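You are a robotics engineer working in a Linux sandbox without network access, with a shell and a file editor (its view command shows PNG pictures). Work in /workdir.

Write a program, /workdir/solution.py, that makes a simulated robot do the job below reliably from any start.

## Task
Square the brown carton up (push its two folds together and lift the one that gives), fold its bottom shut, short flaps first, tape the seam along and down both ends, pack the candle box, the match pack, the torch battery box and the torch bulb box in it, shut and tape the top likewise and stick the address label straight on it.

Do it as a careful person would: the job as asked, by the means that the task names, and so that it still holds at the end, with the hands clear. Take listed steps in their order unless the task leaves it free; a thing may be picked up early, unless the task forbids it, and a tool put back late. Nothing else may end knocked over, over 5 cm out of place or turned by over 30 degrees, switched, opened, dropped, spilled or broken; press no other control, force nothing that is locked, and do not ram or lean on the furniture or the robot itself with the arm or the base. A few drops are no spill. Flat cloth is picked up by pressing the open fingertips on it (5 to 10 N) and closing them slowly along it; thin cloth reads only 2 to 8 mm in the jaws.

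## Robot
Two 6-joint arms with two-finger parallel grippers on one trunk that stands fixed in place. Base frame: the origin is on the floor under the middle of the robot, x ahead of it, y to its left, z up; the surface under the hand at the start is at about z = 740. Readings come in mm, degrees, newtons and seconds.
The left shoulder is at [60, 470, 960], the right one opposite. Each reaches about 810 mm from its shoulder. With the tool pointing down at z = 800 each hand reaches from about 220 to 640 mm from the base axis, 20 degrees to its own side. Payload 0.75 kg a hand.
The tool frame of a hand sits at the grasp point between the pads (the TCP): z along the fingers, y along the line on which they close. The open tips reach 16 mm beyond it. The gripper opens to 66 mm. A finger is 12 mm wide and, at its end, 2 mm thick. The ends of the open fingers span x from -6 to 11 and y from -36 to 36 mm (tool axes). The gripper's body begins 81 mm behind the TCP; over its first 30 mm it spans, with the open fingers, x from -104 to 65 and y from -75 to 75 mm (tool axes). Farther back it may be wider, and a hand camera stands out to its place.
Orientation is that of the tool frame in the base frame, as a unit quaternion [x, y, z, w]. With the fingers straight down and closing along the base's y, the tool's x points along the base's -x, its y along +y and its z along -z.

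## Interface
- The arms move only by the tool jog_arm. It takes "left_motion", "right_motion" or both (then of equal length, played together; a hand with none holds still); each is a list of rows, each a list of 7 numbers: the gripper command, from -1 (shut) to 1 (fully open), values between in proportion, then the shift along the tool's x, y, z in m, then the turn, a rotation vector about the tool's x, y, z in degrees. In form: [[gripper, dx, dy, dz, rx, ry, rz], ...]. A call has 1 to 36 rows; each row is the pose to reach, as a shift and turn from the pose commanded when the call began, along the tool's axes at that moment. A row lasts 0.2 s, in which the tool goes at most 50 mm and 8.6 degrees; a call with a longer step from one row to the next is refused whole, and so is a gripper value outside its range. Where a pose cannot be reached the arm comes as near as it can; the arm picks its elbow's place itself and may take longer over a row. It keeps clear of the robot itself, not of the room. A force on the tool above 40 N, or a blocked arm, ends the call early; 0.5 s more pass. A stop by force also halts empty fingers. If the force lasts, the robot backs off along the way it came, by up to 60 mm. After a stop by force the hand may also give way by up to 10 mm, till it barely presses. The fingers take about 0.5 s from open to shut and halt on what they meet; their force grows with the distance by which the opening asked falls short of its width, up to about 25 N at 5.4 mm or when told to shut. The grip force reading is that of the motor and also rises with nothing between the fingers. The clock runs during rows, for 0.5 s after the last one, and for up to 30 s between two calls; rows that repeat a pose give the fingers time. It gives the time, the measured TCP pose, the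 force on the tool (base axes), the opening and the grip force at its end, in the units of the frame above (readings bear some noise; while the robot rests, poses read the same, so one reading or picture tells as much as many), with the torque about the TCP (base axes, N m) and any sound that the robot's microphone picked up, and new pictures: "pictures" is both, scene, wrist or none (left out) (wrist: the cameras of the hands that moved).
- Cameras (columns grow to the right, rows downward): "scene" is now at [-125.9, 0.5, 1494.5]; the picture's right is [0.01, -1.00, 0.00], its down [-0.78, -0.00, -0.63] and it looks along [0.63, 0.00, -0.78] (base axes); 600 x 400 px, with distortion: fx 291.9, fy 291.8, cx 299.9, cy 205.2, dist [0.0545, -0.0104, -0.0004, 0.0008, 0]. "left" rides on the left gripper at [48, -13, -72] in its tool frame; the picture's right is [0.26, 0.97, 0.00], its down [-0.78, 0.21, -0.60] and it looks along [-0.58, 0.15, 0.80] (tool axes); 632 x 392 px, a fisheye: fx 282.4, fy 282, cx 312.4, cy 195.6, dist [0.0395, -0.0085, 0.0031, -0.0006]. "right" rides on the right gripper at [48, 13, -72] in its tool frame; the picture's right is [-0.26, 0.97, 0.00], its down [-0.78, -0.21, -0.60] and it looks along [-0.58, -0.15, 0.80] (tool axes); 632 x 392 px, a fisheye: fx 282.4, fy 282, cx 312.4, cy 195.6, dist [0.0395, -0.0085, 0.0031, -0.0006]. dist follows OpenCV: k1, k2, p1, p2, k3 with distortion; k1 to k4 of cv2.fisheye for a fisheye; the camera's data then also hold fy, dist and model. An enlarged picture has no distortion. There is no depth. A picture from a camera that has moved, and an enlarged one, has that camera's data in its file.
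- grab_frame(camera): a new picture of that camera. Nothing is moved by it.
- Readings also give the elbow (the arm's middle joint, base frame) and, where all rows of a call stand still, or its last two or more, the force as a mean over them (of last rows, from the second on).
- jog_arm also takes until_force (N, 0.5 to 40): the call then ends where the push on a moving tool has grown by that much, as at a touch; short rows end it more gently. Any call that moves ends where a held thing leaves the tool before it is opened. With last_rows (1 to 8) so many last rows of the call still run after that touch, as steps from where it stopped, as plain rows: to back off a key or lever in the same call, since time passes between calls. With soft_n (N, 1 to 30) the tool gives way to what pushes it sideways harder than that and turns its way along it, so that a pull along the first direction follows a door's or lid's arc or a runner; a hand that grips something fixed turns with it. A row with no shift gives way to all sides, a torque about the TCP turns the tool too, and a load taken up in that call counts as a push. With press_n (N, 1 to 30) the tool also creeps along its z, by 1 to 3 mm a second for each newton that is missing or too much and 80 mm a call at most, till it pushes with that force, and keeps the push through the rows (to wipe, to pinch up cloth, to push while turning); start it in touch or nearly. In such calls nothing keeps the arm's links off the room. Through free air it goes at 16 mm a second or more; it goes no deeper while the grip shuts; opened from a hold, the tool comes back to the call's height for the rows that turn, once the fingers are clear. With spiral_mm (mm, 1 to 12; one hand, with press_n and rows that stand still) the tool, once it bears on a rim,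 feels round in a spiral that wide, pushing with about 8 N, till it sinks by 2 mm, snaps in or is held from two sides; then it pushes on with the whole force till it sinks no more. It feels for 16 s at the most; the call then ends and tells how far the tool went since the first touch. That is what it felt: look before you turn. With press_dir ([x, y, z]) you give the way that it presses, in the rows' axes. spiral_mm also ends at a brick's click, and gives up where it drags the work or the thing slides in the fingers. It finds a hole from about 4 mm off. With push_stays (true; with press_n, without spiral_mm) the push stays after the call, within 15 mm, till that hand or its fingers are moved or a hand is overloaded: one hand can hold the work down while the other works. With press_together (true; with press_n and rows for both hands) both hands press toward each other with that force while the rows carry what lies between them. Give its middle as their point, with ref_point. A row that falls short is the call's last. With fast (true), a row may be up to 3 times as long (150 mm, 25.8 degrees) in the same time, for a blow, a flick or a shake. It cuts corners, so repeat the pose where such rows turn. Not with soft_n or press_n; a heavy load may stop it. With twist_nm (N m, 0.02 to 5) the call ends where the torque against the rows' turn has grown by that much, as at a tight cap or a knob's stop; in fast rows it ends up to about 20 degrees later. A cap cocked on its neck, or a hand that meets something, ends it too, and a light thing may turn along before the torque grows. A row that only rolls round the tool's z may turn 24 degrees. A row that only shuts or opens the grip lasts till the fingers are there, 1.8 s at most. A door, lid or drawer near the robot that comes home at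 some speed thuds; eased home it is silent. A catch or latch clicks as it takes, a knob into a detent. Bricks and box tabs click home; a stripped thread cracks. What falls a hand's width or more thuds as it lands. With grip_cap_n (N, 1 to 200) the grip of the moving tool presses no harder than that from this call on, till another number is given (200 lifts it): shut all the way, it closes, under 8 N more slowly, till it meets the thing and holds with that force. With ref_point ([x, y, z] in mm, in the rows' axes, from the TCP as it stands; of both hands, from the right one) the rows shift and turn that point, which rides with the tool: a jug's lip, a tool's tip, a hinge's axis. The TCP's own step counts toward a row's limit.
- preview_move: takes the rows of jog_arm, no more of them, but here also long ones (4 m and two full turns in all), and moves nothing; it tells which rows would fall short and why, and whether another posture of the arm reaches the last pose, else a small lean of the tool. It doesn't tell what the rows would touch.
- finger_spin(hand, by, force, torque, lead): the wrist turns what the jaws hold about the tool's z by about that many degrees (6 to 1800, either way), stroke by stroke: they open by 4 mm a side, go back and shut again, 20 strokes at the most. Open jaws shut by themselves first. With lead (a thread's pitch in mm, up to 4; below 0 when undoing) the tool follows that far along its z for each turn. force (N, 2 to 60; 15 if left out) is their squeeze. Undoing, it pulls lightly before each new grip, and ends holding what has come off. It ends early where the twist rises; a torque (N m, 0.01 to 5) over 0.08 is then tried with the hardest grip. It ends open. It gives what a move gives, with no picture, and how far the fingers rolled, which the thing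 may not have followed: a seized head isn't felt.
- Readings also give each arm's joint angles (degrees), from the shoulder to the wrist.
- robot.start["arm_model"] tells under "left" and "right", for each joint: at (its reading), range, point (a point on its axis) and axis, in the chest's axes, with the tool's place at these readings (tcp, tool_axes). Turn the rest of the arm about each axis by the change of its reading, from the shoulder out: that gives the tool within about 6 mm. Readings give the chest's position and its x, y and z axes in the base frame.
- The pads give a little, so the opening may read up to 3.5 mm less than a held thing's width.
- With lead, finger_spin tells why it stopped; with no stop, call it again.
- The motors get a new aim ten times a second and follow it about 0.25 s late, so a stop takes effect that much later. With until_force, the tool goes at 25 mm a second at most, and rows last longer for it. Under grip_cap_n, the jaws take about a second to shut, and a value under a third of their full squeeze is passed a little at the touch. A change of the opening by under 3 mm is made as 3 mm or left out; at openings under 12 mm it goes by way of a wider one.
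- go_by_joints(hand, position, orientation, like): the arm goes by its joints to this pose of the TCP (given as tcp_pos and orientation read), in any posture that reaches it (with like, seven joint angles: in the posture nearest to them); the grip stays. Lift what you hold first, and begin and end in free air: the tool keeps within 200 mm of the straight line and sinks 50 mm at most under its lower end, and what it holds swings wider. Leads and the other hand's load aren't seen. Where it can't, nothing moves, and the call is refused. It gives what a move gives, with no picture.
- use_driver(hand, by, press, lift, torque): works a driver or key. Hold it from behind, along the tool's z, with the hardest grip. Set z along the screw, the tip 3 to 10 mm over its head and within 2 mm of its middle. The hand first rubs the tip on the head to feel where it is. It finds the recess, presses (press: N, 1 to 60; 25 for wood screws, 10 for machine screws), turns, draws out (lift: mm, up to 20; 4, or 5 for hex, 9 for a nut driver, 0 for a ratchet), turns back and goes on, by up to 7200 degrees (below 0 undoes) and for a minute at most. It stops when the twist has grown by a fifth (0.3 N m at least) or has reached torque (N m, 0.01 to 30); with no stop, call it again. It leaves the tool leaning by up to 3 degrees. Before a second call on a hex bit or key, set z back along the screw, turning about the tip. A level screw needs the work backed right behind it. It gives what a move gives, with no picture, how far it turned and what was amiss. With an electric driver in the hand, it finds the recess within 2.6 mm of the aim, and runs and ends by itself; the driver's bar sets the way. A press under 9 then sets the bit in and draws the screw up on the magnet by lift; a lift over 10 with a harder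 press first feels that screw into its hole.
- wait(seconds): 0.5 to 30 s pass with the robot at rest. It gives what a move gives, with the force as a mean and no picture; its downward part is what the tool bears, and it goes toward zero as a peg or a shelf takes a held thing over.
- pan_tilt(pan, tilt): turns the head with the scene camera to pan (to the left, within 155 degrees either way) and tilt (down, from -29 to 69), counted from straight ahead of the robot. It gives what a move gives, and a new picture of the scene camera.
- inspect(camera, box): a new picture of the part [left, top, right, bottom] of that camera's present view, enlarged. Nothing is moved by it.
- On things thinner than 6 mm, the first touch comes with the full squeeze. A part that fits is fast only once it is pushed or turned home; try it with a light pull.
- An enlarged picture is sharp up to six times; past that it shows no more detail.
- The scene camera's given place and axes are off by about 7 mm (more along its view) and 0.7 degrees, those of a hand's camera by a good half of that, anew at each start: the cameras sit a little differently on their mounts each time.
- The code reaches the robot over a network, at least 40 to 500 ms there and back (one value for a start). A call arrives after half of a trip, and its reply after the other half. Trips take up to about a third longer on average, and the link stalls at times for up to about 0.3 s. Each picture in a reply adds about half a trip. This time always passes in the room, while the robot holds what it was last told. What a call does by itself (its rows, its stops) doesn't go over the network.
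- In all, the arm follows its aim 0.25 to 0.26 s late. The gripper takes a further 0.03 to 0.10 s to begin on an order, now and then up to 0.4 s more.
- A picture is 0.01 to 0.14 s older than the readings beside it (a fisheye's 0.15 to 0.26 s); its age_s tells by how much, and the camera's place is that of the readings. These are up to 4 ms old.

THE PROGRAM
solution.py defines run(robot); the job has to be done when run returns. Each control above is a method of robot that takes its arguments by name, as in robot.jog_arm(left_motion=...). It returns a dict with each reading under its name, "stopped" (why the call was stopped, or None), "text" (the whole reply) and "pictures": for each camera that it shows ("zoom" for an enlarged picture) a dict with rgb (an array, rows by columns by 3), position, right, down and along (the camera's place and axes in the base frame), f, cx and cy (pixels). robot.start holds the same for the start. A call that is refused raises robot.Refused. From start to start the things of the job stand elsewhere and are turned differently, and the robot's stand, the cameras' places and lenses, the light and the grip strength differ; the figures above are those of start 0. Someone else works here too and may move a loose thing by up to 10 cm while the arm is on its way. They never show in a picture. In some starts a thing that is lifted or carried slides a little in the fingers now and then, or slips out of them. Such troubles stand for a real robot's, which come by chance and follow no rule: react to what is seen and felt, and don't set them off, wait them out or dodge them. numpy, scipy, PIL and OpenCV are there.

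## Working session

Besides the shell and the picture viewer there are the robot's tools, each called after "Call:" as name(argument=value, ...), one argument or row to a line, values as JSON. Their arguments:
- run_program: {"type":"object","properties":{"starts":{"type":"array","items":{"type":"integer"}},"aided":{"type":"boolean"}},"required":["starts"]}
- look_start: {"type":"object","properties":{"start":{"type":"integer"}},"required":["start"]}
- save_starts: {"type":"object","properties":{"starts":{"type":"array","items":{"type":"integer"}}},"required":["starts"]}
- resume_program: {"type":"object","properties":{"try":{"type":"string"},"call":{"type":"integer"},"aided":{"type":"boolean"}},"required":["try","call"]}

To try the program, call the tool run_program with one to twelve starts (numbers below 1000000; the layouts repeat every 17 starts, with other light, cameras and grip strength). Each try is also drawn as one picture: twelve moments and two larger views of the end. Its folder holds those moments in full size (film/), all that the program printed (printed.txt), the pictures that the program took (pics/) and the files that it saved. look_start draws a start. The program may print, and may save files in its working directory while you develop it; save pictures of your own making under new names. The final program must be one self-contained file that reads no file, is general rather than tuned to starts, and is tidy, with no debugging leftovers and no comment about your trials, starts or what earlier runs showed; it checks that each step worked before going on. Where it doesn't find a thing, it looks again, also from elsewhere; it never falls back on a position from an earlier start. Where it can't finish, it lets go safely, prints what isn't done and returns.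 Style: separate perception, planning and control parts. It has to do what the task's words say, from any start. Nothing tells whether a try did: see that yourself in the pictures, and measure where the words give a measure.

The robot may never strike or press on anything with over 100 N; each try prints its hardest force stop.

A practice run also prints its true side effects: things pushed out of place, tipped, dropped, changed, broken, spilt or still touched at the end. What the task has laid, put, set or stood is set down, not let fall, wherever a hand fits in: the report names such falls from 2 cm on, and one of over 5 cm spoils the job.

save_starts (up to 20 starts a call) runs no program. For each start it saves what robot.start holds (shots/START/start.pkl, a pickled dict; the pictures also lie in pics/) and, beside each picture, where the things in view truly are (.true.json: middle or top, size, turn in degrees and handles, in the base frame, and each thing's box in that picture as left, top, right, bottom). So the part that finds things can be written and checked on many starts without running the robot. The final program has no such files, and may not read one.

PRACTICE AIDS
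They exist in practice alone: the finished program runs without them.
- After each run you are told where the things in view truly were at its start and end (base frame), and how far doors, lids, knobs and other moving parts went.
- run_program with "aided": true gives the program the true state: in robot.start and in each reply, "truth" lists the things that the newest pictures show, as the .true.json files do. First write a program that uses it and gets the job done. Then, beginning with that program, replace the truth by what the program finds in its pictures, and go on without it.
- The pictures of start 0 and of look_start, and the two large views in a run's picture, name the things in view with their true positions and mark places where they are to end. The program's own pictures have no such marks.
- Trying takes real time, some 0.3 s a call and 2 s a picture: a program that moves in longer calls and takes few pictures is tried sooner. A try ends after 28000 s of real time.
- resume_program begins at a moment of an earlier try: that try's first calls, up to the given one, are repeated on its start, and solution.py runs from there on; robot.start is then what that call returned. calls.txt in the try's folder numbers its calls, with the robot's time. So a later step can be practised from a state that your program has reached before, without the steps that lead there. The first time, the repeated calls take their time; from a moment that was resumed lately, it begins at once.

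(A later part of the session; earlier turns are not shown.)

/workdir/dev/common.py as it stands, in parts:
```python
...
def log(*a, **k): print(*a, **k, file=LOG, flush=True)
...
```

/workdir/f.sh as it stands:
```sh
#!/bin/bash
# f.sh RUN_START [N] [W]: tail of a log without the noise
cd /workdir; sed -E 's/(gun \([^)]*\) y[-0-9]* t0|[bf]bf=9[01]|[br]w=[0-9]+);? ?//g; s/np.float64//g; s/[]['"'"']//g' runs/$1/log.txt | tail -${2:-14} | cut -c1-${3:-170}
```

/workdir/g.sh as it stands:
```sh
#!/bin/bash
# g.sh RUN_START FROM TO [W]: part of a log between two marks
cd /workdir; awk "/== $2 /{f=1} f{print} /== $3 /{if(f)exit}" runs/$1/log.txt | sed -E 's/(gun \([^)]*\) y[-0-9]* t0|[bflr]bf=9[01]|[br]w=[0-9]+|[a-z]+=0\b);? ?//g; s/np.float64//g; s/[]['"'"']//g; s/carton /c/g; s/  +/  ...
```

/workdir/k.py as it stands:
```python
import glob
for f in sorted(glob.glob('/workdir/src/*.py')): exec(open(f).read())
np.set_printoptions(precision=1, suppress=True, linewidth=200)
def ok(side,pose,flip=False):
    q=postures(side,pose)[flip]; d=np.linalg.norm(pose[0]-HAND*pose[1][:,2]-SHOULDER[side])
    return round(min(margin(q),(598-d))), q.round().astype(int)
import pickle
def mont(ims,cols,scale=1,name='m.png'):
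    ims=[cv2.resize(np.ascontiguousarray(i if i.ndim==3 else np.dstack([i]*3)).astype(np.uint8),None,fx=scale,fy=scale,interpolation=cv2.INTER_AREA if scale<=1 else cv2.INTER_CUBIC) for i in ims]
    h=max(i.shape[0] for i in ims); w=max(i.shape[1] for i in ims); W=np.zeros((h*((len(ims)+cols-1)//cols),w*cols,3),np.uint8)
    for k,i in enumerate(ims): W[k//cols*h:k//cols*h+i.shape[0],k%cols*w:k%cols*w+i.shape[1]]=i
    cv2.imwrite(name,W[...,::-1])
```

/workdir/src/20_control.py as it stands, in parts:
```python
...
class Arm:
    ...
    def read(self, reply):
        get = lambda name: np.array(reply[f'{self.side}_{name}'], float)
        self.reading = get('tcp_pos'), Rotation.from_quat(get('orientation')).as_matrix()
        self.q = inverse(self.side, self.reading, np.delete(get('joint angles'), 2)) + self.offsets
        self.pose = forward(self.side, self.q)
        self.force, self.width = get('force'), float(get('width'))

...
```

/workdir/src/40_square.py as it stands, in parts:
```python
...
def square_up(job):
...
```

Call:
run_program(
  starts=[7,2,10,11,0,4,5,8],
  aided=true,
)

```text
start 7: the program ran to its end; ended at 560 s after 271 calls; force stops 1, the hardest at 40 N; side effects: gp carton back bottom is still touched; gp carton front bottom is still touched; picture: runs/101_start7/film.png
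truly, at the start (base frame, mm): brown carton middle [330.0, -265.0, 742.0], turned -90.0 degrees; candle box middle [289.0, 45.0, 758.0], turned -2.0 degrees; brown carton inside top [285.0, -265.0, 823.0], turned -90.0 degrees; match pack middle [525.0, -58.0, 755.0], turned 92.0 degrees; torch battery box middle [397.0, 58.0, 755.0], turned -83.0 degrees; torch bulb box middle [463.0, 220.0, 757.0], turned -5.0 degrees; address label middle [541.0, 89.0, 815.0], turned -95.0 degrees; brown carton left wall middle [330.0, -230.0, 748.0], turned to 2.0 degrees (shut 90.0, open 0.0); brown carton left top flap middle [417.0, -231.0, 748.0], turned to 0.0 degrees (shut 90.0, open 0.0); brown carton left bottom flap middle [243.0, -230.0, 748.0], turned to 0.0 degrees (shut 90.0, open 0.0); brown carton front top flap middle [421.0, -266.0, 742.0], turned to 0.0 degrees (shut 90.0, open 0.0); brown carton front bottom flap middle [238.0, -265.0, 742.0], turned to 0.0 degrees (shut 90.0, open 0.0); label feeder middle [566.0, 87.0, 777.0], turned -95.0 degrees; brown carton back wall middle [328.0, -425.0, 751.0], turned to 178.0 degrees (shut 90.0, open 0.0); brown carton back top flap middle [420.0, -426.0, 751.0], turned to 0.0 degrees (shut 90.0, open 0.0); brown carton back bottom flap middle [237.0, -425.0, 751.0], turned to 0.0 degrees (shut 90.0, open 0.0)
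truly, at the end (base frame, mm): brown carton middle [345.0, -217.0, 870.0], turned -41.0 degrees; candle box middle [298.0, 342.0, 758.0], turned 92.0 degrees; brown carton inside top [399.0, -156.0, 916.0], turned -41.0 degrees; match pack middle [441.0, 321.0, 755.0], turned -81.0 degrees; torch battery box middle [397.0, 58.0, 755.0], turned -83.0 degrees; torch bulb box middle [463.0, 220.0, 757.0], turned -5.0 degrees; address label middle [541.0, 89.0, 815.0], turned -95.0 degrees; brown carton front bottom flap middle [346.0, -217.0, 962.0], turned to 1.7 degrees (shut 90.0, open 0.0); brown carton back bottom flap middle [456.0, -101.0, 963.0], turned to 3.1 degrees (shut 90.0, open 0.0); brown carton left bottom flap middle [324.0, -90.0, 956.0], turned to 19.6 degrees (shut 90.0, open 0.0); brown carton back wall middle [458.0, -99.0, 871.0], turned to 92.4 degrees (shut 90.0, open 0.0); brown carton right bottom flap middle [460.0, -207.0, 913.0], turned to 97.0 degrees (shut 90.0, open 0.0); brown carton left wall middle [314.0, -81.0, 871.0], turned to 87.6 degrees (shut 90.0, open 0.0); brown carton right wall middle [490.0, -235.0, 871.0], turned to 87.6 degrees (shut 90.0, open 0.0); brown carton front top flap middle [340.0, -223.0, 780.0], turned to -11.1 degrees (shut 90.0, open 0.0); brown carton back top flap middle [459.0, -97.0, 780.0], turned to -1.3 degrees (shut 90.0, open 0.0)
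truly, parts that move: brown carton left wall turns from 90 (shut) to 0 (open) degrees: 2 at the start, 2 to 135 on the way, 87.6 at the end; brown carton left top flap turns from 90 (shut) to 0 (open) degrees: 0 at the start, 0 to 1.4 on the way, 1 at the end; brown carton left bottom flap turns from 90 (shut) to 0 (open) degrees: 0 at the start, 0 to 33.1 on the way, 19.6 at the end; brown carton front top flap turns from 90 (shut) to 0 (open) degrees: 0 at the start, -12 to 1.4 on the way, -11.1 at the end; brown carton front bottom flap turns from 90 (shut) to 0 (open) degrees: 0 at the start, 0 to 1.8 on the way, 1.7 at the end; brown carton back wall turns from 90 (shut) to 0 (open) degrees: 178 at the start, 45 to 178 on the way, 92.4 at the end; brown carton back top flap turns from 90 (shut) to 0 (open) degrees: 0 at the start, -1.3 to 6.2 on the way, -1.3 at the end; brown carton back bottom flap turns from 90 (shut) to 0 (open) degrees: 0 at the start, -8.6 to 3.3 on the way, 3.1 at the end

start 2: the program ran to its end; ended at 426 s after 209 calls; force stops 0; side effects: gp carton right is still touched; gp carton right bottom is still touched; picture: runs/101_start2/film.png
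truly, at the start (base frame, mm): brown carton middle [360.0, -188.0, 742.0], turned -84.0 degrees; candle box middle [331.0, 35.0, 758.0], turned -82.0 degrees; brown carton inside top [316.0, -192.0, 823.0], turned -84.0 degrees; match pack middle [423.0, 274.0, 755.0], turned 151.0 degrees; torch battery box middle [394.0, 131.0, 755.0], turned -91.0 degrees; torch bulb box middle [554.0, -69.0, 757.0], turned -68.0 degrees; address label middle [573.0, 160.0, 815.0], turned -67.0 degrees; brown carton back wall middle [377.0, -347.0, 751.0], turned to 178.0 degrees (shut 90.0, open 0.0); brown carton back bottom flap middle [286.0, -356.0, 751.0], turned to 0.0 degrees (shut 90.0, open 0.0); brown carton left wall middle [357.0, -153.0, 748.0], turned to 2.0 degrees (shut 90.0, open 0.0); brown carton back top flap middle [467.0, -338.0, 751.0], turned to 0.0 degrees (shut 90.0, open 0.0); brown carton front bottom flap middle [270.0, -197.0, 742.0], turned to 0.0 degrees (shut 90.0, open 0.0); brown carton left bottom flap middle [270.0, -162.0, 748.0], turned to 0.0 degrees (shut 90.0, open 0.0); brown carton front top flap middle [451.0, -178.0, 742.0], turned to 0.0 degrees (shut 90.0, open 0.0); brown carton left top flap middle [444.0, -144.0, 748.0], turned to 0.0 degrees (shut 90.0, open 0.0); label feeder middle [596.0, 170.0, 777.0], turned -67.0 degrees
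truly, at the end (base frame, mm): brown carton middle [331.0, -316.0, 871.0], turned -14.0 degrees; candle box middle [325.0, 380.0, 758.0], turned 101.0 degrees; brown carton inside top [350.0, -236.0, 916.0], turned -14.0 degrees; match pack middle [423.0, 274.0, 755.0], turned 151.0 degrees; torch battery box middle [394.0, 131.0, 755.0], turned -91.0 degrees; torch bulb box middle [289.0, 65.0, 757.0], turned -22.0 degrees; address label middle [573.0, 160.0, 815.0], turned -67.0 degrees; brown carton right bottom flap middle [453.0, -261.0, 882.0], turned to 154.3 degrees (shut 90.0, open 0.0); brown carton right wall middle [470.0, -266.0, 871.0], turned to 85.7 degrees (shut 90.0, open 0.0); brown carton left bottom flap middle [244.0, -210.0, 959.0], turned to 1.3 degrees (shut 90.0, open 0.0); brown carton left wall middle [243.0, -209.0, 871.0], turned to 85.7 degrees (shut 90.0, open 0.0); brown carton right top flap middle [469.0, -266.0, 784.0], turned to 1.1 degrees (shut 90.0, open 0.0); brown carton back wall middle [382.0, -160.0, 871.0], turned to 94.3 degrees (shut 90.0, open 0.0); brown carton back bottom flap middle [382.0, -159.0, 963.0], turned to -1.5 degrees (shut 90.0, open 0.0); brown carton front bottom flap middle [331.0, -316.0, 963.0], turned to 0.0 degrees (shut 90.0, open 0.0); brown carton back top flap middle [381.0, -161.0, 780.0], turned to 0.7 degrees (shut 90.0, open 0.0)
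truly, parts that move: brown carton back wall turns from 90 (shut) to 0 (open) degrees: 178 at the start, 45 to 178 on the way, 94.3 at the end; brown carton back bottom flap turns from 90 (shut) to 0 (open) degrees: 0 at the start, -14.4 to 0 on the way, -1.5 at the end; brown carton left wall turns from 90 (shut) to 0 (open) degrees: 2 at the start, 2 to 135 on the way, 85.7 at the end; brown carton back top flap turns from 90 (shut) to 0 (open) degrees: 0 at the start, 0 to 2.1 on the way, 0.7 at the end; brown carton front bottom flap turns from 90 (shut) to 0 (open) degrees: 0 at the start, 0 to 0 on the way, 0 at the end; brown carton left bottom flap turns from 90 (shut) to 0 (open) degrees: 0 at the start, 0 to 6.4 on the way, 1.3 at the end; brown carton front top flap turns from 90 (shut) to 0 (open) degrees: 0 at the start, 0 to 1.4 on the way, 1 at the end; brown carton left top flap turns from 90 (shut) to 0 (open) degrees: 0 at the start, 0 to 0 on the way, 0 at the end

start 10: the program ran to its end; ended at 329 s after 190 calls; force stops 0; side effects: none; picture: runs/101_start10/film.png
truly, at the start (base frame, mm): brown carton middle [394.0, -195.0, 742.0], turned -96.0 degrees; candle box middle [416.0, 52.0, 758.0], turned -49.0 degrees; brown carton inside top [349.0, -190.0, 823.0], turned -96.0 degrees; match pack middle [328.0, 184.0, 755.0], turned 82.0 degrees; torch battery box middle [498.0, 296.0, 755.0], turned -171.0 degrees; torch bulb box middle [551.0, 32.0, 757.0], turned 94.0 degrees; address label middle [558.0, 154.0, 815.0], turned -82.0 degrees; brown carton left bottom flap middle [311.0, -151.0, 748.0], turned to 0.0 degrees (shut 90.0, open 0.0); brown carton front bottom flap middle [303.0, -185.0,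 742.0], turned to 0.0 degrees (shut 90.0, open 0.0); brown carton left wall middle [398.0, -160.0, 748.0], turned to 2.0 degrees (shut 90.0, open 0.0); label feeder middle [584.0, 158.0, 777.0], turned -82.0 degrees; brown carton left top flap middle [484.0, -170.0, 748.0], turned to 0.0 degrees (shut 90.0, open 0.0); brown carton back bottom flap middle [285.0, -344.0, 751.0], turned to 0.0 degrees (shut 90.0, open 0.0); brown carton front top flap middle [484.0, -205.0, 742.0], turned to 0.0 degrees (shut 90.0, open 0.0); brown carton back wall middle [376.0, -354.0, 751.0], turned to 178.0 degrees (shut 90.0, open 0.0)
truly, at the end (base frame, mm): brown carton middle [280.0, -257.0, 871.0], turned -34.0 degrees; candle box middle [326.0, 375.0, 758.0], turned 100.0 degrees; brown carton inside top [326.0, -189.0, 916.0], turned -34.0 degrees; match pack middle [328.0, 184.0, 755.0], turned 82.0 degrees; torch battery box middle [498.0, 296.0, 755.0], turned -171.0 degrees; torch bulb box middle [551.0, 32.0, 757.0], turned 94.0 degrees; address label middle [558.0, 154.0, 815.0], turned -82.0 degrees; brown carton front bottom flap middle [280.0, -257.0, 963.0], turned to -0.0 degrees (shut 90.0, open 0.0); brown carton right bottom flap middle [428.0, -257.0, 957.0], turned to 19.5 degrees (shut 90.0, open 0.0); red tape gun middle [446.0, -596.0, 769.0], turned -19.0 degrees; brown carton right wall middle [437.0, -267.0, 871.0], turned to 76.1 degrees (shut 90.0, open 0.0); brown carton right top flap middle [437.0, -267.0, 784.0], turned to 1.1 degrees (shut 90.0, open 0.0); brown carton front top flap middle [281.0, -256.0, 780.0], turned to 0.7 degrees (shut 90.0, open 0.0); brown carton back bottom flap middle [402.0, -145.0, 963.0], turned to -2.6 degrees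 (shut 90.0, open 0.0); brown carton left bottom flap middle [244.0, -136.0, 959.0], turned to -0.0 degrees (shut 90.0, open 0.0); brown carton back wall middle [401.0, -146.0, 871.0], turned to 103.9 degrees (shut 90.0, open 0.0)
truly, parts that move: brown carton left bottom flap turns from 90 (shut) to 0 (open) degrees: 0 at the start, 0 to 0 on the way, -0 at the end; brown carton front bottom flap turns from 90 (shut) to 0 (open) degrees: 0 at the start, 0 to 0 on the way, -0 at the end; brown carton left wall turns from 90 (shut) to 0 (open) degrees: 2 at the start, 2 to 135 on the way, 76.1 at the end; brown carton left top flap turns from 90 (shut) to 0 (open) degrees: 0 at the start, 0 to 0 on the way, 0 at the end; brown carton back bottom flap turns from 90 (shut) to 0 (open) degrees: 0 at the start, -7.2 to 0 on the way, -2.6 at the end; brown carton front top flap turns from 90 (shut) to 0 (open) degrees: 0 at the start, 0 to 1.3 on the way, 0.7 at the end; brown carton back wall turns from 90 (shut) to 0 (open) degrees: 178 at the start, 45 to 178 on the way, 103.9 at the end; brown carton back top flap turns from 90 (shut) to 0 (open) degrees: 0 at the start, 0 to 0.7 on the way, 0.7 at the end

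start 11: the program ran to its end; ended at 1312 s after 689 calls; force stops 0; side effects: gp carton left top is still touched; picture: runs/101_start11/film.png
truly, at the start (base frame, mm): brown carton middle [311.0, -217.0, 742.0], turned -70.0 degrees; candle box middle [426.0, 0.0, 758.0], turned -2.0 degrees; brown carton inside top [269.0, -232.0, 823.0], turned -70.0 degrees; match pack middle [312.0, 136.0, 755.0], turned 105.0 degrees; torch battery box middle [340.0, 227.0, 755.0], turned 75.0 degrees; torch bulb box middle [577.0, -56.0, 757.0], turned 115.0 degrees; address label middle [440.0, 162.0, 815.0], turned -94.0 degrees; brown carton back top flap middle [451.0, -337.0, 751.0], turned to 0.0 degrees (shut 90.0, open 0.0); brown carton back wall middle [365.0, -367.0, 751.0], turned to 178.0 degrees (shut 90.0, open 0.0); brown carton back bottom flap middle [279.0, -398.0, 751.0], turned to 0.0 degrees (shut 90.0, open 0.0); red tape gun middle [462.0, -585.0, 769.0], turned 13.0 degrees; brown carton front top flap middle [397.0, -186.0, 742.0], turned to 0.0 degrees (shut 90.0, open 0.0); brown carton left top flap middle [382.0, -154.0, 748.0], turned to 0.0 degrees (shut 90.0, open 0.0); brown carton left wall middle [300.0, -184.0, 748.0], turned to 2.0 degrees (shut 90.0, open 0.0); brown carton front bottom flap middle [225.0, -247.0, 742.0], turned to 0.0 degrees (shut 90.0, open 0.0); label feeder middle [466.0, 160.0, 777.0], turned -94.0 degrees
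truly, at the end (base frame, mm): brown carton middle [419.0, -125.0, 792.0], turned -45.0 degrees; candle box middle [368.0, -207.0, 764.0], turned -45.0 degrees; brown carton inside top [361.0, -183.0, 748.0], turned -45.0 degrees; match pack middle [337.0, -210.0, 796.0], turned 136.0 degrees; torch battery box middle [381.0, -140.0, 796.0], turned 136.0 degrees; torch bulb box middle [362.0, -133.0, 764.0], turned 135.0 degrees; address label middle [440.0, 162.0, 815.0], turned -94.0 degrees; brown carton left top flap middle [305.0, -127.0, 826.0], turned to 109.0 degrees (shut 90.0, open 0.0); brown carton left wall middle [278.0, -100.0, 792.0], turned to 90.1 degrees (shut 90.0, open 0.0); brown carton left bottom flap middle [307.0, -129.0, 745.0], turned to 89.7 degrees (shut 90.0, open 0.0); brown carton front top flap middle [438.0, -106.0, 874.0], turned to -40.9 degrees (shut 90.0, open 0.0); brown carton front bottom flap middle [390.0, -154.0, 742.0], turned to 90.0 degrees (shut 90.0, open 0.0); brown carton back wall middle [303.0, -240.0, 792.0], turned to 89.9 degrees (shut 90.0, open 0.0); brown carton back bottom flap middle [332.0, -212.0, 742.0], turned to 90.0 degrees (shut 90.0, open 0.0); brown carton back top flap middle [286.0, -257.0, 876.0], turned to -36.2 degrees (shut 90.0, open 0.0); brown carton right top flap middle [415.0, -236.0, 839.0], turned to 90.0 degrees (shut 90.0, open 0.0)
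truly, parts that move: brown carton back top flap turns from 90 (shut) to 0 (open) degrees: 0 at the start, -72.6 to 6.5 on the way, -36.2 at the end; brown carton back wall turns from 90 (shut) to 0 (open) degrees: 178 at the start, 45 to 178 on the way, 89.9 at the end; brown carton back bottom flap turns from 90 (shut) to 0 (open) degrees: 0 at the start, -14.1 to 90.4 on the way, 90 at the end; brown carton front top flap turns from 90 (shut) to 0 (open) degrees: 0 at the start, -81.9 to 14 on the way, -40.9 at the end; brown carton left top flap turns from 90 (shut) to 0 (open) degrees: 0 at the start, 0 to 109 on the way, 109 at the end; brown carton left wall turns from 90 (shut) to 0 (open) degrees: 2 at the start, 2 to 135 on the way, 90.1 at the end; brown carton front bottom flap turns from 90 (shut) to 0 (open) degrees: 0 at the start, -3.4 to 90.4 on the way, 90 at the end; brown carton left bottom flap turns from 90 (shut) to 0 (open) degrees: 0 at the start, 0 to 152.9 on the way, 89.7 at the end

start 0: the program ran to its end; ended at 439 s after 254 calls; force stops 1, the hardest at 40 N; side effects: gp carton left bottom is still touched; picture: runs/101_start0/film.png
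truly, at the start (base frame, mm): brown carton middle [440.0, -270.0, 742.0], turned -90.0 degrees; candle box middle [425.0, 94.0, 758.0], turned 14.0 degrees; brown carton inside top [395.0, -270.0, 823.0], turned -90.0 degrees; match pack middle [310.0, 14.0, 755.0], turned 174.0 degrees; torch battery box middle [329.0, 131.0, 755.0], turned 153.0 degrees; torch bulb box middle [465.0, -98.0, 757.0], turned 85.0 degrees; address label middle [535.0, 50.0, 815.0], turned -90.0 degrees; brown carton back bottom flap middle [349.0, -430.0, 751.0], turned to 0.0 degrees (shut 90.0, open 0.0); brown carton back wall middle [440.0, -430.0, 751.0], turned to 178.0 degrees (shut 90.0, open 0.0); brown carton back top flap middle [531.0, -430.0, 751.0], turned to 0.0 degrees (shut 90.0, open 0.0); brown carton front bottom flap middle [349.0, -270.0, 742.0], turned to 0.0 degrees (shut 90.0, open 0.0); brown carton left bottom flap middle [353.0, -235.0, 748.0], turned to 0.0 degrees (shut 90.0, open 0.0); brown carton left wall middle [440.0, -235.0, 748.0], turned to 2.0 degrees (shut 90.0, open 0.0); label feeder middle [561.0, 50.0, 777.0], turned -90.0 degrees; brown carton front top flap middle [531.0, -270.0, 742.0], turned to 0.0 degrees (shut 90.0, open 0.0); brown carton left top flap middle [527.0, -235.0, 748.0], turned to 0.0 degrees (shut 90.0, open 0.0)
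truly, at the end (base frame, mm): brown carton middle [259.0, -306.0, 875.0], turned -43.0 degrees; candle box middle [425.0, 94.0, 758.0], turned 14.0 degrees; brown carton inside top [309.0, -243.0, 923.0], turned -43.0 degrees; match pack middle [298.0, 281.0, 755.0], turned -99.0 degrees; torch battery box middle [369.0, 195.0, 755.0], turned 154.0 degrees; torch bulb box middle [284.0, 66.0, 757.0], turned 156.0 degrees; address label middle [535.0, 50.0, 815.0], turned -90.0 degrees; brown carton left bottom flap middle [230.0, -174.0, 952.0], turned to 17.6 degrees (shut 90.0, open 0.0); brown carton left wall middle [231.0, -169.0, 866.0], turned to 87.6 degrees (shut 90.0, open 0.0); brown carton back bottom flap middle [364.0, -184.0, 974.0], turned to -1.4 degrees (shut 90.0, open 0.0); brown carton back wall middle [373.0, -189.0, 883.0], turned to 92.4 degrees (shut 90.0, open 0.0); brown carton front bottom flap middle [248.0, -302.0, 966.0], turned to -0.0 degrees (shut 90.0, open 0.0); brown carton left top flap middle [242.0, -174.0, 780.0], turned to 3.4 degrees (shut 90.0, open 0.0); brown carton right bottom flap middle [368.0, -295.0, 934.0], turned to 90.3 degrees (shut 90.0, open 0.0); brown carton back top flap middle [382.0, -194.0, 792.0], turned to 2.2 degrees (shut 90.0, open 0.0); brown carton front top flap middle [269.0, -309.0, 784.0], turned to 0.1 degrees (shut 90.0, open 0.0)
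truly, parts that move: brown carton back bottom flap turns from 90 (shut) to 0 (open) degrees: 0 at the start, -14.5 to 0 on the way, -1.4 at the end; brown carton back wall turns from 90 (shut) to 0 (open) degrees: 178 at the start, 45 to 178 on the way, 92.4 at the end; brown carton back top flap turns from 90 (shut) to 0 (open) degrees: 0 at the start, 0 to 2.5 on the way, 2.2 at the end; brown carton front bottom flap turns from 90 (shut) to 0 (open) degrees: 0 at the start, 0 to 0 on the way, -0 at the end; brown carton left bottom flap turns from 90 (shut) to 0 (open) degrees: 0 at the start, 0 to 17.6 on the way, 17.6 at the end; brown carton left wall turns from 90 (shut) to 0 (open) degrees: 2 at the start, 2 to 135 on the way, 87.6 at the end; brown carton front top flap turns from 90 (shut) to 0 (open) degrees: 0 at the start, 0 to 1.4 on the way, 0.1 at the end; brown carton left top flap turns from 90 (shut) to 0 (open) degrees: 0 at the start, 0 to 3.4 on the way, 3.4 at the end

start 4: the program ran to its end; ended at 413 s after 218 calls; force stops 0; side effects: gp carton right is still touched; gp carton right bottom is still touched; picture: runs/101_start4/film.png
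truly, at the start (base frame, mm): candle box middle [343.0, -64.0, 758.0], turned 137.0 degrees; brown carton inside top [395.0, -320.0, 823.0], turned -90.0 degrees; match pack middle [321.0, 88.0, 755.0], turned 153.0 degrees; torch battery box middle [417.0, 84.0, 755.0], turned -140.0 degrees; torch bulb box middle [571.0, -166.0, 757.0], turned 114.0 degrees; address label middle [535.0, 0.0, 815.0], turned -90.0 degrees; brown carton front bottom flap middle [349.0, -320.0, 742.0], turned to 0.0 degrees (shut 90.0, open 0.0); brown carton left bottom flap middle [353.0, -285.0, 748.0], turned to 0.0 degrees (shut 90.0, open 0.0); brown carton left wall middle [440.0, -285.0, 748.0], turned to 2.0 degrees (shut 90.0, open 0.0); brown carton back bottom flap middle [349.0, -480.0, 751.0], turned to 0.0 degrees (shut 90.0, open 0.0); brown carton back wall middle [440.0, -480.0, 751.0], turned to 178.0 degrees (shut 90.0, open 0.0); brown carton left top flap middle [527.0, -285.0, 748.0], turned to 0.0 degrees (shut 90.0, open 0.0); brown carton front top flap middle [531.0, -320.0, 742.0], turned to 0.0 degrees (shut 90.0, open 0.0); label feeder middle [561.0, 0.0, 777.0], turned -90.0 degrees; brown carton back top flap middle [531.0, -480.0, 751.0], turned to 0.0 degrees (shut 90.0, open 0.0); red tape gun middle [454.0, -713.0, 769.0], turned 5.0 degrees
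truly, at the end (base frame, mm): brown carton middle [324.0, -306.0, 874.0], turned -22.0 degrees; candle box middle [540.0, 239.0, 758.0], turned -96.0 degrees; brown carton inside top [354.0, -230.0, 919.0], turned -22.0 degrees; match pack middle [401.0, 241.0, 755.0], turned -94.0 degrees; torch battery box middle [417.0, 84.0, 755.0], turned -140.0 degrees; torch bulb box middle [291.0, 65.0, 757.0], turned 156.0 degrees; address label middle [535.0, 0.0, 815.0], turned -90.0 degrees; brown carton right bottom flap middle [452.0, -269.0, 887.0], turned to 156.4 degrees (shut 90.0, open 0.0); brown carton right wall middle [467.0, -275.0, 878.0], turned to 86.8 degrees (shut 90.0, open 0.0); brown carton left bottom flap middle [249.0, -188.0, 958.0], turned to 1.4 degrees (shut 90.0, open 0.0); brown carton left wall middle [251.0, -188.0, 871.0], turned to 86.8 degrees (shut 90.0, open 0.0); brown carton right top flap middle [469.0, -276.0, 790.0], turned to 1.0 degrees (shut 90.0, open 0.0); brown carton back wall middle [393.0, -158.0, 875.0], turned to 93.2 degrees (shut 90.0, open 0.0); brown carton back bottom flap middle [391.0, -156.0, 966.0], turned to -1.5 degrees (shut 90.0, open 0.0); brown carton left top flap middle [253.0, -189.0, 783.0], turned to 0.7 degrees (shut 90.0, open 0.0); brown carton front bottom flap middle [322.0, -305.0, 965.0], turned to 0.0 degrees (shut 90.0, open 0.0)
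truly, parts that move: brown carton front bottom flap turns from 90 (shut) to 0 (open) degrees: 0 at the start, 0 to 0 on the way, 0 at the end; brown carton left bottom flap turns from 90 (shut) to 0 (open) degrees: 0 at the start, 0 to 3.7 on the way, 1.4 at the end; brown carton left wall turns from 90 (shut) to 0 (open) degrees: 2 at the start, 2 to 135 on the way, 86.8 at the end; brown carton back bottom flap turns from 90 (shut) to 0 (open) degrees: 0 at the start, -10.3 to 0 on the way, -1.5 at the end; brown carton back wall turns from 90 (shut) to 0 (open) degrees: 178 at the start, 45 to 178 on the way, 93.2 at the end; brown carton left top flap turns from 90 (shut) to 0 (open) degrees: 0 at the start, 0 to 0.7 on the way, 0.7 at the end; brown carton front top flap turns from 90 (shut) to 0 (open) degrees: 0 at the start, 0 to 1.3 on the way, 0.9 at the end; brown carton back top flap turns from 90 (shut) to 0 (open) degrees: 0 at the start, 0 to 2.1 on the way, 1.4 at the end

start 5: the program ran to its end; ended at 286 s after 148 calls; force stops 1, the hardest at 50 N; side effects: gp gun is still touched; picture: runs/101_start5/film.png
truly, at the start (base frame, mm): candle box middle [348.0, -15.0, 758.0], turned 25.0 degrees; brown carton inside top [422.0, -234.0, 823.0], turned -89.0 degrees; match pack middle [288.0, 163.0, 755.0], turned -177.0 degrees; torch battery box middle [387.0, 97.0, 755.0], turned 178.0 degrees; torch bulb box middle [458.0, -49.0, 757.0], turned -45.0 degrees; address label middle [506.0, 84.0, 815.0], turned -74.0 degrees; brown carton left wall middle [466.0, -198.0, 748.0], turned to 2.0 degrees (shut 90.0, open 0.0); brown carton left bottom flap middle [379.0, -199.0, 748.0], turned to 0.0 degrees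 (shut 90.0, open 0.0); brown carton front bottom flap middle [375.0, -234.0, 742.0], turned to 0.0 degrees (shut 90.0, open 0.0); brown carton back wall middle [469.0, -393.0, 751.0], turned to 178.0 degrees (shut 90.0, open 0.0); brown carton left top flap middle [554.0, -197.0, 748.0], turned to 0.0 degrees (shut 90.0, open 0.0); brown carton front top flap middle [558.0, -232.0, 742.0], turned to 0.0 degrees (shut 90.0, open 0.0); brown carton back bottom flap middle [377.0, -394.0, 751.0], turned to 0.0 degrees (shut 90.0, open 0.0); brown carton back top flap middle [560.0, -392.0, 751.0], turned to 0.0 degrees (shut 90.0, open 0.0); label feeder middle [531.0, 91.0, 777.0], turned -74.0 degrees; carton leaflet middle [780.0, -315.0, 873.0], turned -79.0 degrees
truly, at the end (base frame, mm): brown carton middle [371.0, -224.0, 742.0], turned -83.0 degrees; candle box middle [416.0, 318.0, 758.0], turned 67.0 degrees; brown carton inside top [327.0, -230.0, 823.0], turned -83.0 degrees; match pack middle [279.0, 340.0, 755.0], turned -90.0 degrees; torch battery box middle [387.0, 97.0, 755.0], turned 178.0 degrees; torch bulb box middle [267.0, 72.0, 757.0], turned -21.0 degrees; address label middle [506.0, 84.0, 815.0], turned -74.0 degrees; brown carton right wall middle [395.0, -418.0, 745.0], turned to 2.0 degrees (shut 90.0, open 0.0); red tape gun middle [429.0, -585.0, 772.0], turned 15.0 degrees; brown carton left wall middle [366.0, -190.0, 748.0], turned to 2.0 degrees (shut 90.0, open 0.0); brown carton right top flap middle [482.0, -407.0, 745.0], turned to 0.0 degrees (shut 90.0, open 0.0); brown carton back wall middle [391.0, -383.0, 751.0], turned to 178.0 degrees (shut 90.0, open 0.0); brown carton left top flap middle [453.0, -179.0, 748.0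], turned to 0.0 degrees (shut 90.0, open 0.0); brown carton left bottom flap middle [280.0, -201.0, 748.0], turned to 0.0 degrees (shut 90.0, open 0.0); brown carton back top flap middle [482.0, -371.0, 751.0], turned to 0.0 degrees (shut 90.0, open 0.0); brown carton right bottom flap middle [309.0, -429.0, 745.0], turned to 0.0 degrees (shut 90.0, open 0.0)
truly, parts that move: brown carton left wall turns from 90 (shut) to 0 (open) degrees: 2 at the start, 2 to 2 on the way, 2 at the end; brown carton left bottom flap turns from 90 (shut) to 0 (open) degrees: 0 at the start, 0 to 0 on the way, 0 at the end; brown carton front bottom flap turns from 90 (shut) to 0 (open) degrees: 0 at the start, 0 to 0 on the way, 0 at the end; brown carton back wall turns from 90 (shut) to 0 (open) degrees: 178 at the start, 178 to 178 on the way, 178 at the end; brown carton left top flap turns from 90 (shut) to 0 (open) degrees: 0 at the start, 0 to 0 on the way, 0 at the end; brown carton front top flap turns from 90 (shut) to 0 (open) degrees: 0 at the start, 0 to 0 on the way, 0 at the end; brown carton back bottom flap turns from 90 (shut) to 0 (open) degrees: 0 at the start, 0 to 0 on the way, 0 at the end; brown carton back top flap turns from 90 (shut) to 0 (open) degrees: 0 at the start, 0 to 0 on the way, 0 at the end

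start 8: the program ran to its end; ended at 730 s after 362 calls; force stops 7, the hardest at 62 N; side effects: gp carton left bottom is still touched; picture: runs/101_start8/film.png
truly, at the start (base frame, mm): brown carton middle [386.0, -202.0, 742.0], turned -76.0 degrees; candle box middle [552.0, -28.0, 758.0], turned 83.0 degrees; brown carton inside top [342.0, -213.0, 823.0], turned -76.0 degrees; match pack middle [333.0, -21.0, 755.0], turned -117.0 degrees; torch battery box middle [332.0, 80.0, 755.0], turned 147.0 degrees; torch bulb box middle [379.0, 204.0, 757.0], turned -61.0 degrees; address label middle [518.0, 92.0, 815.0], turned -68.0 degrees; label feeder middle [542.0, 101.0, 777.0], turned -68.0 degrees; brown carton back wall middle [425.0, -357.0, 751.0], turned to 178.0 degrees (shut 90.0, open 0.0); brown carton back bottom flap middle [336.0, -379.0, 751.0], turned to 0.0 degrees (shut 90.0, open 0.0); brown carton left wall middle [377.0, -168.0, 748.0], turned to 2.0 degrees (shut 90.0, open 0.0); brown carton front bottom flap middle [297.0, -224.0, 742.0], turned to 0.0 degrees (shut 90.0, open 0.0); brown carton left bottom flap middle [292.0, -189.0, 748.0], turned to 0.0 degrees (shut 90.0, open 0.0); brown carton back top flap middle [513.0, -335.0, 751.0], turned to 0.0 degrees (shut 90.0, open 0.0); brown carton front top flap middle [474.0, -180.0, 742.0], turned to 0.0 degrees (shut 90.0, open 0.0); brown carton left top flap middle [462.0, -146.0, 748.0], turned to 0.0 degrees (shut 90.0, open 0.0)
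truly, at the end (base frame, mm): brown carton middle [290.0, -304.0, 880.0], turned -28.0 degrees; candle box middle [289.0, 70.0, 758.0], turned 147.0 degrees; brown carton inside top [321.0, -230.0, 928.0], turned -28.0 degrees; match pack middle [486.0, 281.0, 755.0], turned 96.0 degrees; torch battery box middle [304.0, 282.0, 755.0], turned -98.0 degrees; torch bulb box middle [379.0, 204.0, 757.0], turned -61.0 degrees; address label middle [518.0, 92.0, 815.0], turned -68.0 degrees; brown carton left bottom flap middle [236.0, -188.0, 947.0], turned to 37.5 degrees (shut 90.0, open 0.0); brown carton left wall middle [227.0, -179.0, 866.0], turned to 88.3 degrees (shut 90.0, open 0.0); brown carton back bottom flap middle [355.0, -157.0, 978.0], turned to -1.3 degrees (shut 90.0, open 0.0); brown carton back wall middle [369.0, -161.0, 887.0], turned to 91.7 degrees (shut 90.0, open 0.0); brown carton front bottom flap middle [276.0, -300.0, 971.0], turned to 0.5 degrees (shut 90.0, open 0.0); brown carton right bottom flap middle [389.0, -265.0, 942.0], turned to 90.1 degrees (shut 90.0, open 0.0); brown carton left top flap middle [242.0, -183.0, 780.0], turned to 1.5 degrees (shut 90.0, open 0.0); brown carton back top flap middle [383.0, -165.0, 797.0], turned to 1.1 degrees (shut 90.0, open 0.0); brown carton right wall middle [432.0, -286.0, 902.0], turned to 88.3 degrees (shut 90.0, open 0.0)
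truly, parts that move: brown carton back wall turns from 90 (shut) to 0 (open) degrees: 178 at the start, 45 to 178 on the way, 91.7 at the end; brown carton back bottom flap turns from 90 (shut) to 0 (open) degrees: 0 at the start, -9.4 to 0 on the way, -1.3 at the end; brown carton left wall turns from 90 (shut) to 0 (open) degrees: 2 at the start, 2 to 135 on the way, 88.3 at the end; brown carton front bottom flap turns from 90 (shut) to 0 (open) degrees: 0 at the start, 0 to 0.5 on the way, 0.5 at the end; brown carton left bottom flap turns from 90 (shut) to 0 (open) degrees: 0 at the start, 0 to 37.5 on the way, 37.5 at the end; brown carton back top flap turns from 90 (shut) to 0 (open) degrees: 0 at the start, -0.4 to 2.9 on the way, 1.1 at the end; brown carton front top flap turns from 90 (shut) to 0 (open) degrees: 0 at the start, 0 to 1.3 on the way, 0.8 at the end; brown carton left top flap turns from 90 (shut) to 0 (open) degrees: 0 at the start, 0 to 1.5 on the way, 1.5 at the end
```

```bash
cd /workdir; for s in 7 2 10 11 0 4 8; do grep -A1 " tuck " runs/101_start$s/log.txt | sed -E 's/ w0.0//g; s/carton //' | tr '\n' ' ' | cut -c1-175; echo; done; for s in 7 2 10 11 0 4 5 8; do grep FAIL runs/101_start$s/log.txt | sed -E 's/stopped in row//; s/the commanded pose.*one//' | cut -c1-200; done; python3 - <<'E'
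import cv2,re
exec(open('k.py').read())
ims=[]
for r in ('2','11'):
    t=open(f'runs/101_start{r}/log.txt').read(); t=t[t.index(' tuck '):]
    n=int(re.findall(r'#(\d+) \[\]',t)[0]); ims+=[cv2.imread(f'runs/101_start{r}/s{n:04d}.jpg')[...,::-1]]
mont(ims,2,.9)
E
```

```text
#178 tuck l p(266,-99,877) e(2,1,-1) F(-4,11,2) | r p(438,-267,767) e(1,3,2) F(15,0,-1) bbf=-2 (287,-275,885) y-29 t88 lw=75 rtf=5 

#159 tuck l p(260,-114,878) e(-1,0,0) F(-3,10,2) | r p(445,-266,768) e(-1,5,2) F(15,1,-8) bbf=-2 (298,-290,885) y-23 t88 lw=74 rtf=4 

#164 tuck l p(273,-89,878) e(1,0,0) F(-2,8,4) | r p(436,-264,767) e(-1,4,1) F(12,0,-6) bbf=-2 (285,-270,888) y-32 t88 lw=76 rtf=4 

#178 tuck l p(268,-93,877) e(1,-2,-1) F(-2,9,3) | r p(439,-261,767) e(2,5,1) F(12,1,-6) bbf=-2 (294,-271,886) y-29 t88 lw=76 rtf=4 

#194 tuck l p(271,-99,878) e(1,0,0) F(-3,9,2) | r p(440,-270,768) e(0,2,2) F(13,0,-1) bbf=-2 (283,-276,885) y-31 t88 lw=76 rtf=6 

#186 tuck l p(270,-101,878) e(1,0,0) F(-3,10,3) | r p(440,-268,767) e(-1,4,2) F(14,0,-8) (287,-279,889) y-30 t87 lw=75 rbf=20 rtf=5 

#302 tuck l p(264,-105,877) e(-1,0,-1) F(-4,11,3) | r p(440,-265,767) e(-2,5,1) F(13,0,-8) (300,-276,889) y-29 t88 lw=77 rbf=19 rtf=4 

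FAIL Failed('a move was cut short:  3 (right hand): the force on the tool passed its limit at 40 N (the readings are from after the stop); ') < go:347 < track:375 < push_flaps:1677 < close_long_flaps:
FAIL Failed('an arm stayed 80 mm off its place (None)') < reach:341 < fold_short_flaps:1764 < play:2206 < run:2221 < run:2169
FAIL Failed('the carton was not found') < find:1003 < see_standing:1212 < come_to_flaps:1648 < fold_short_flaps:1756 < play:2206
FAIL Failed('the fingers did not get round the left wall') < crease_short_flap:1736 < fold_short_flaps:1772 < play:2206 < run:2221 < run:2169
FAIL Failed('a move was cut short:  15 (right hand): the force on the tool passed its limit at 40 N (the readings are from after the stop); ') < go:347 < crease_short_flap:1733 < fold_short_flaps:1772
FAIL Failed('an arm stayed 60 mm off its place (None)') < reach:341 < fold_short_flaps:1764 < play:2206 < run:2221 < run:2169
FAIL Failed('an arm stayed 32 mm off its place ( 4 (right hand): the force on the tool passed its limit at 50 N (the readings are from after the stop); the commanded pose is now the measured  < reach:
FAIL Failed('a move was cut short:  14 (right hand): the force on the tool passed its limit at 40 N (the readings are from after the stop); ') < go:347 < crease_short_flap:1733 < fold_short_flaps:1772
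```

View /workdir/m.png

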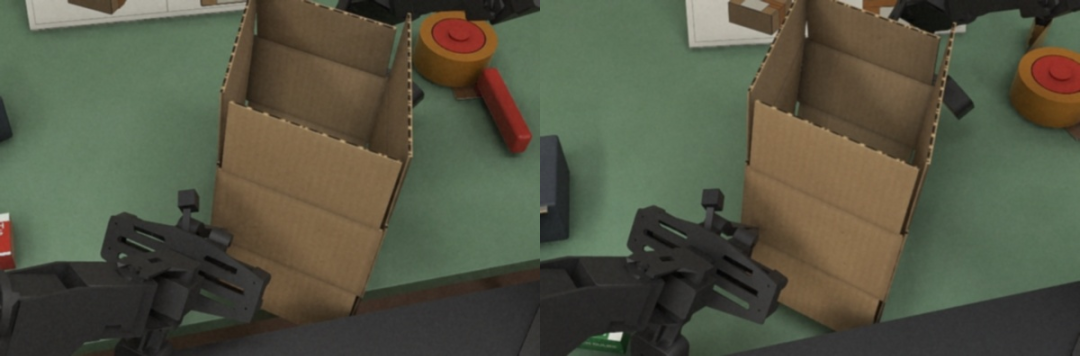

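```bash
cd /workdir
./g.sh 101_start0 tuck_lower_flap zzz | tail -22 | sed -E 's/; the commanded.*//; s/ q[01]\.[0-9]* [0-9.]*//; s/[a-z]tf=-?[12]\b;? ?//g' | cut -c1-125; ./g.sh 101_start11 tape_seam align | sed -E 's/; the commanded.*//; s/ q[01]\.[0-9]* [0-9.]*//; s/lw=[0-9]*;? ?//' | grep -v "see " | cut -c1-125
```

```text
 (80,52,5) 375 ((-6,-2,-13), 7), ((0,-1,1), -4) c(299,-288,871) y-28 t90 lbf=4 lw=87 rbf=96
 #218 see c(344,-217,-28,2,2,80,-1,-3,0) | bbf=-1; c(299,-288,871) y-28 t90; lbf=1; lw=87; rbf=96; 
#219 crease r p(436,-242,903) e(0,-4,-1) F(2,0,6) w66.0
 !#220 stopped in row 3 (right hand): the held thing left the tool
 !#222 stopped in row 2 (right hand): the held thing left the tool
#222 crease r p(454,-247,907) e(0,0,0) F(2,0,0) w23.0
 #223 bbf=-1; c(302,-297,872) y-24 t90; lbf=1; lw=86; rbf=151; 
 #224 see c(346,-226,-24,2,2,88,-1,-4,0) | bbf=-1; c(302,-296,872) y-24 t90; lbf=1; lw=86; rbf=151; 
 (20,68,5) 230 ((-12,6,-42), 2) c(308,-309,871) y-22 t89 lbf=9 lw=85 rbf=151
 (40,66,5) 203 ((-30,3,-39), 3) c(310,-315,871) y-22 t89 lbf=7 lw=85 rbf=151
 (60,60,5) 186 ((-38,-5,-36), 5) c(314,-323,872) y-20 t90 lw=85 rbf=151
 (80,52,5) 170 ((-38,-9,-17), 16) c(315,-326,872) y-20 t90 lw=85 rbf=151
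 (100,50,5) 170 ((-37,-15,0), 22) c(317,-331,872) y-19 t90 lw=85 rbf=150
 (114,48,5) 170 ((-32,-17,11), 26) c(317,-332,872) y-18 t90 lw=85 rbf=150
 (85,48,10) 170 ((-35,-9,-17), 4) c(316,-326,873) y-19 t90 lw=85 rbf=150
 !#243 stopped in row 11 (right hand): the held thing left the tool
 (50,50,60) 170 ((5,18,2), -3) c(307,-311,872) y-21 t90 lw=85 rbf=151
 #247 see c(346,-238,-21,2,70,88,-1,-3,0) | bbf=-1; c(307,-311,872) y-21 t90; lw=85; rbf=151; 
 #251 see c(348,-238,-22,2,70,88,-1,-2,0) | bbf=-1; c(309,-313,871) y-22 t90; lbf=1; lw=87; rbf=108; 
 !#253 stopped in row 15 (right hand): the force on the tool passed its limit at 40 N (the readings are from after th 
 #254 end bbf=-1; c(259,-306,875) y-43 t87; lbf=17; ltf=3; lw=87; 
FAIL Failed(a move was cut short: stopped in row 15 (right hand): the force on the tool passed its limit at 40 N (the reading
== tape_seam @423
 press 8 6.3 (288,-186,926) (0,1,4) (-1,2,6)
#436 lean 20 l p(280,-172,933) e(-2,2,-1) F(2,-6,17) w0.0
#440 in r p(399,-323,771) e(7,-7,1) F(14,-3,-9) w32.9 | l p(280,-172,933) e(-2,2,-1) F(3,-5,17) w0.0
c(320,-250,871) y-40 t90 ftf=2 rbf=92
#442 pinch r p(399,-323,770) e(6,-7,0) F(14,-3,-1) w2.5
#455 pinch r p(313,-182,917) e(2,2,1) F(-2,-4,2) w2.8
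#456 stood r p(411,-130,895) e(0,1,1) F(-9,-8,1) w2.2
== turn_over @459
#468 pinch l p(386,-105,910) e(1,0,-1) F(-2,4,3) w2.2
 (0,54,-7) 330, 330 ((-2,0,1), 1), ((-2,-6,-1), 1) btf=-7 c(411,-134,792) y-43 t90 rtf=4
 (-18,54,-7) 330, 327 ((-1,-2,-2), 0), ((1,-4,-1), -4) btf=-21 c(414,-136,793) y-44 t90 ftf=-18 rtf=4
 (-36,54,-7) 320, 342 ((0,0,-1), 0), ((0,1,-2), 3) btf=-34 c(417,-132,792) y-44 t90 ftf=-36 rtf=4
 (-52,54,-7) 315, 329 ((1,0,1), 5), ((0,2,-4), 3) btf=-47 c(416,-132,792) y-44 t90 ftf=-53 rtf=4
 (-66,54,-7) 323, 297 ((0,-2,-2), 9), ((0,2,-4), 4) btf=-63 c(416,-132,793) y-44 t90 ftf=-67 rtf=4
 (-78,54,-7) 306, 261 ((0,-1,-2), 9), ((0,0,-1), 5) btf=-72 c(415,-133,798) y-44 t92 ftf=-81 rtf=4
 (-42,54,-15) 292, 255 ((0,0,0), -1), ((2,0,9), -2) btf=-36 c(419,-133,805) y-43 t94 ftf=-49 rtf=4
== flare @487
#492 pinch r p(438,-264,906) e(-1,0,-1) F(5,3,10) w2.5
== align @497
```

```bash
cd /workdir && cat src/40_square.py; ./f.sh 101_start5 4 200 | sed -E 's/; the commanded.*one//'; python3 - <<'E'
exec(open('k.py').read())
for i,(table,tr) in enumerate(pickle.load(open('sites.pkl','rb'))):
    t={x['name']:x for x in tr} if isinstance(tr,list) else tr
    g=t.get('red tape gun'); print(i, g and (int(g['centre'][0]),int(g['centre'][1]),int(g['yaw'])),end='; ')
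E
```

```text
LOWER_TIP = vec(3.5, -33, 16)       # of the open hand that is rolled by a quarter turn


def drag_blank(job):
    """Slides the flat carton under the right fingertips, one end at a time, to where both hands can work on it."""
    control, arm, flat = job.control, job.control.right, LyingModel(play=(.5, .5))

    def over(s):
        point = job.carton.at(s, 0, 40)
        return by_tip(point, tilt(azimuth(point - SHOULDER['right']), 15))

    for _ in range(9):
        blank = job.see_lying(flat)
        target = job.site.blank_place(blank)
        if blank.is_near(target, 14, 6):
            return
        end = max((-60, 215), key=lambda s: abs((target.at(s, 0) - blank.at(s, 0)) @ blank.e2))
        shift = target.at(end, 0) - blank.at(end, 0)
        control.travel(arm, over(end), job.travel_height, -1)
        if not job.see_lying(flat).is_near(blank, 12, 5):
            continue
        control.travel(arm, over(end), job.travel_height)
        control.shift(arm, Z * -20)
        control.press(arm, 8)
        control.shift(arm, shift + 4 * unit(shift), speed=8, free=False); arms('dragged %d %s' % (end, ii(shift)), arm)
        control.lift_off(arm, Z * 110)
        job.carton = blank.towards(target, .6)
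    raise Failed('the flat carton could not be slid into place')


def rising_fold(carton, opening, radius=160):
    """The fold that rises as the lying carton opens."""
    return carton.at(115 + radius * cos(opening), 0, 3.5 + radius * sin(opening))


def lifting(carton, point, lean=25):
    return by_tip(point, tilt(carton.yaw + 180, lean, 90), LOWER_TIP)


def squeeze_folds(job):
    """Pushes the right fold towards the left one, which the left fingers stop, and lifts it until it gives.
    The thin edges of the fingertips meet both folds at half their height, where they give most easily."""
    control, left, right = job.control, job.control.left, job.control.right

    def stop(height):
        return by_tip(job.carton.at(-124, 0, height), tilt(job.carton.yaw, 38, -90))

    blank = job.carton
    control.travel(right, lifting(blank, blank.at(288, 0, 45)), job.travel_height, 1)
    control.travel(left, stop(45), job.travel_height, -1)
    if not job.see_lying(LyingModel(play=(.5, .5))).is_near(blank, 15, 6):
        return False
    blank = job.carton
    control.reach({left: [stop(8)], right: [lifting(blank, blank.at(286, 0, 9))]}, speed=12, within=1.5)
    control.press(left, 5); log('down', left.point(), right.point(LOWER_TIP))
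    control.shift(right, blank.e1 * -28, speed=5, free=False); arms('push', left, right); log(blank.local(right.point(LOWER_TIP)))
    for step in [blank.e1 * -14 + Z * 28] + [blank.e1 * -7 + Z * 2] * 6:
        if control.shift(right, step, speed=4, free=False):
            break
        arms('more', left, right); log(blank.local(right.point(LOWER_TIP)))
        values = job.eyes.check(LyingModel(play=(10, 5)), (*blank.centre[:2], blank.yaw, 8, 2))
        if values is not None and values[3] > 8:
            job.carton = Frame(values, values[2])
            return True
    return False


def overbend(job):
    """Takes the fold that gave up and over, so far beyond upright that the walls spring back to square."""
    control, left, right, carton = job.control, job.control.left, job.control.right, job.carton

    def reached():
        s, _, z = carton.local(right.point(LOWER_TIP)) - carton.local(rising_fold(carton, 0, 0))
        return np.degrees(np.arctan2(z, s))

    def press_on(opening, force):
        """Moves on along the arc while pressing on the wall, which keeps the carton from sliding."""
        start = reached()
        inward = rising_fold(carton, 0, 0) - rising_fold(carton, (start + opening) / 2)
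        right.goal = right.pose
        control.shift(right, rising_fold(carton, opening) - rising_fold(carton, start), speed=4, free=False, pause=3,
                      press_n=force, press_dir=[float(x) for x in right.order[1].T @ unit(inward)])
        arms('arc %d' % reached(), left, right); peek(carton.at(30, 0, 70), 66)

    control.go({right: [lifting(carton, rising_fold(carton, opening, radius), lean)
                        for opening, radius, lean in ((25, 145, 28), (45, 150, 32), (60, 153, 35), (75, 156, 35))]},
               speed=8, free=False); arms('arc %d' % reached(), left, right); peek(carton.at(30, 0, 70), 66)
    press_on(90, 12)
    control.grip(right, right.grip, 4, press_n=14, press_dir=(right.order[1].T @ -Z).tolist(), push_stays=True)
    control.lift_off(left, Z * 30 - carton.e1 * 20)
    control.go({left: [shifted(left.pose, Z * 170 - carton.e1 * 150)]})
    press_on(108, 12)
    start, start_pose = rising_fold(carton, reached()), right.pose

    def onward(*places):
        return [shifted(start_pose, rising_fold(carton, *place) - start) for place in places]

    control.move({right: onward((120, 158), (130, 158), (136, 158))}, speed=6, free=False); arms('arc %d' % reached(), right); peek(carton.at(30, 0, 70), 66)
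    control.go({right: onward((125, 164), (110, 170), (90, 178), (75, 230))}, speed=10, free=False)
    control.settle(right)
    job.opening = 85


def square_up(job):
    control = job.control
    for _ in range(4):
        drag_blank(job)
        if squeeze_folds(job):
            overbend(job)
        else:
            control.lift_off(control.right, job.carton.e1 * 30)
            control.lift_off(control.left, Z * 40)
        control.park(control.right, control.left)
        job.see_lying(LyingModel())
        if job.opening > 70:
            return
    raise Failed('the carton could not be squared up')
   #146 see carton (374,-224,-82,3,0) q0.98 0.01 | carton (371,-224,742) y-83 t0; lw=2; gun (424,-584,770) y19 t2
  !#147 stopped in row 4 (right hand): the force on the tool passed its limit at 50 N (the readings are from after the 
   #148 end carton (371,-224,742) y-83 t0; lw=2; gun (429,-585,772) y15 t9
FAIL Failed(an arm stayed 32 mm off its place (stopped in row 4 (right hand): the force on the tool passed its limit at 50 N (the readings are from after the stop); the commanded pose is now the measu
0 None; 1 None; 2 None; 3 None; 4 (454, -713, 5); 5 None; 6 None; 7 None; 8 None; 9 None; 10 None; 11 (462, -585, 13); 12 None; 13 None; 14 None; 15 None; 16 None; 
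```

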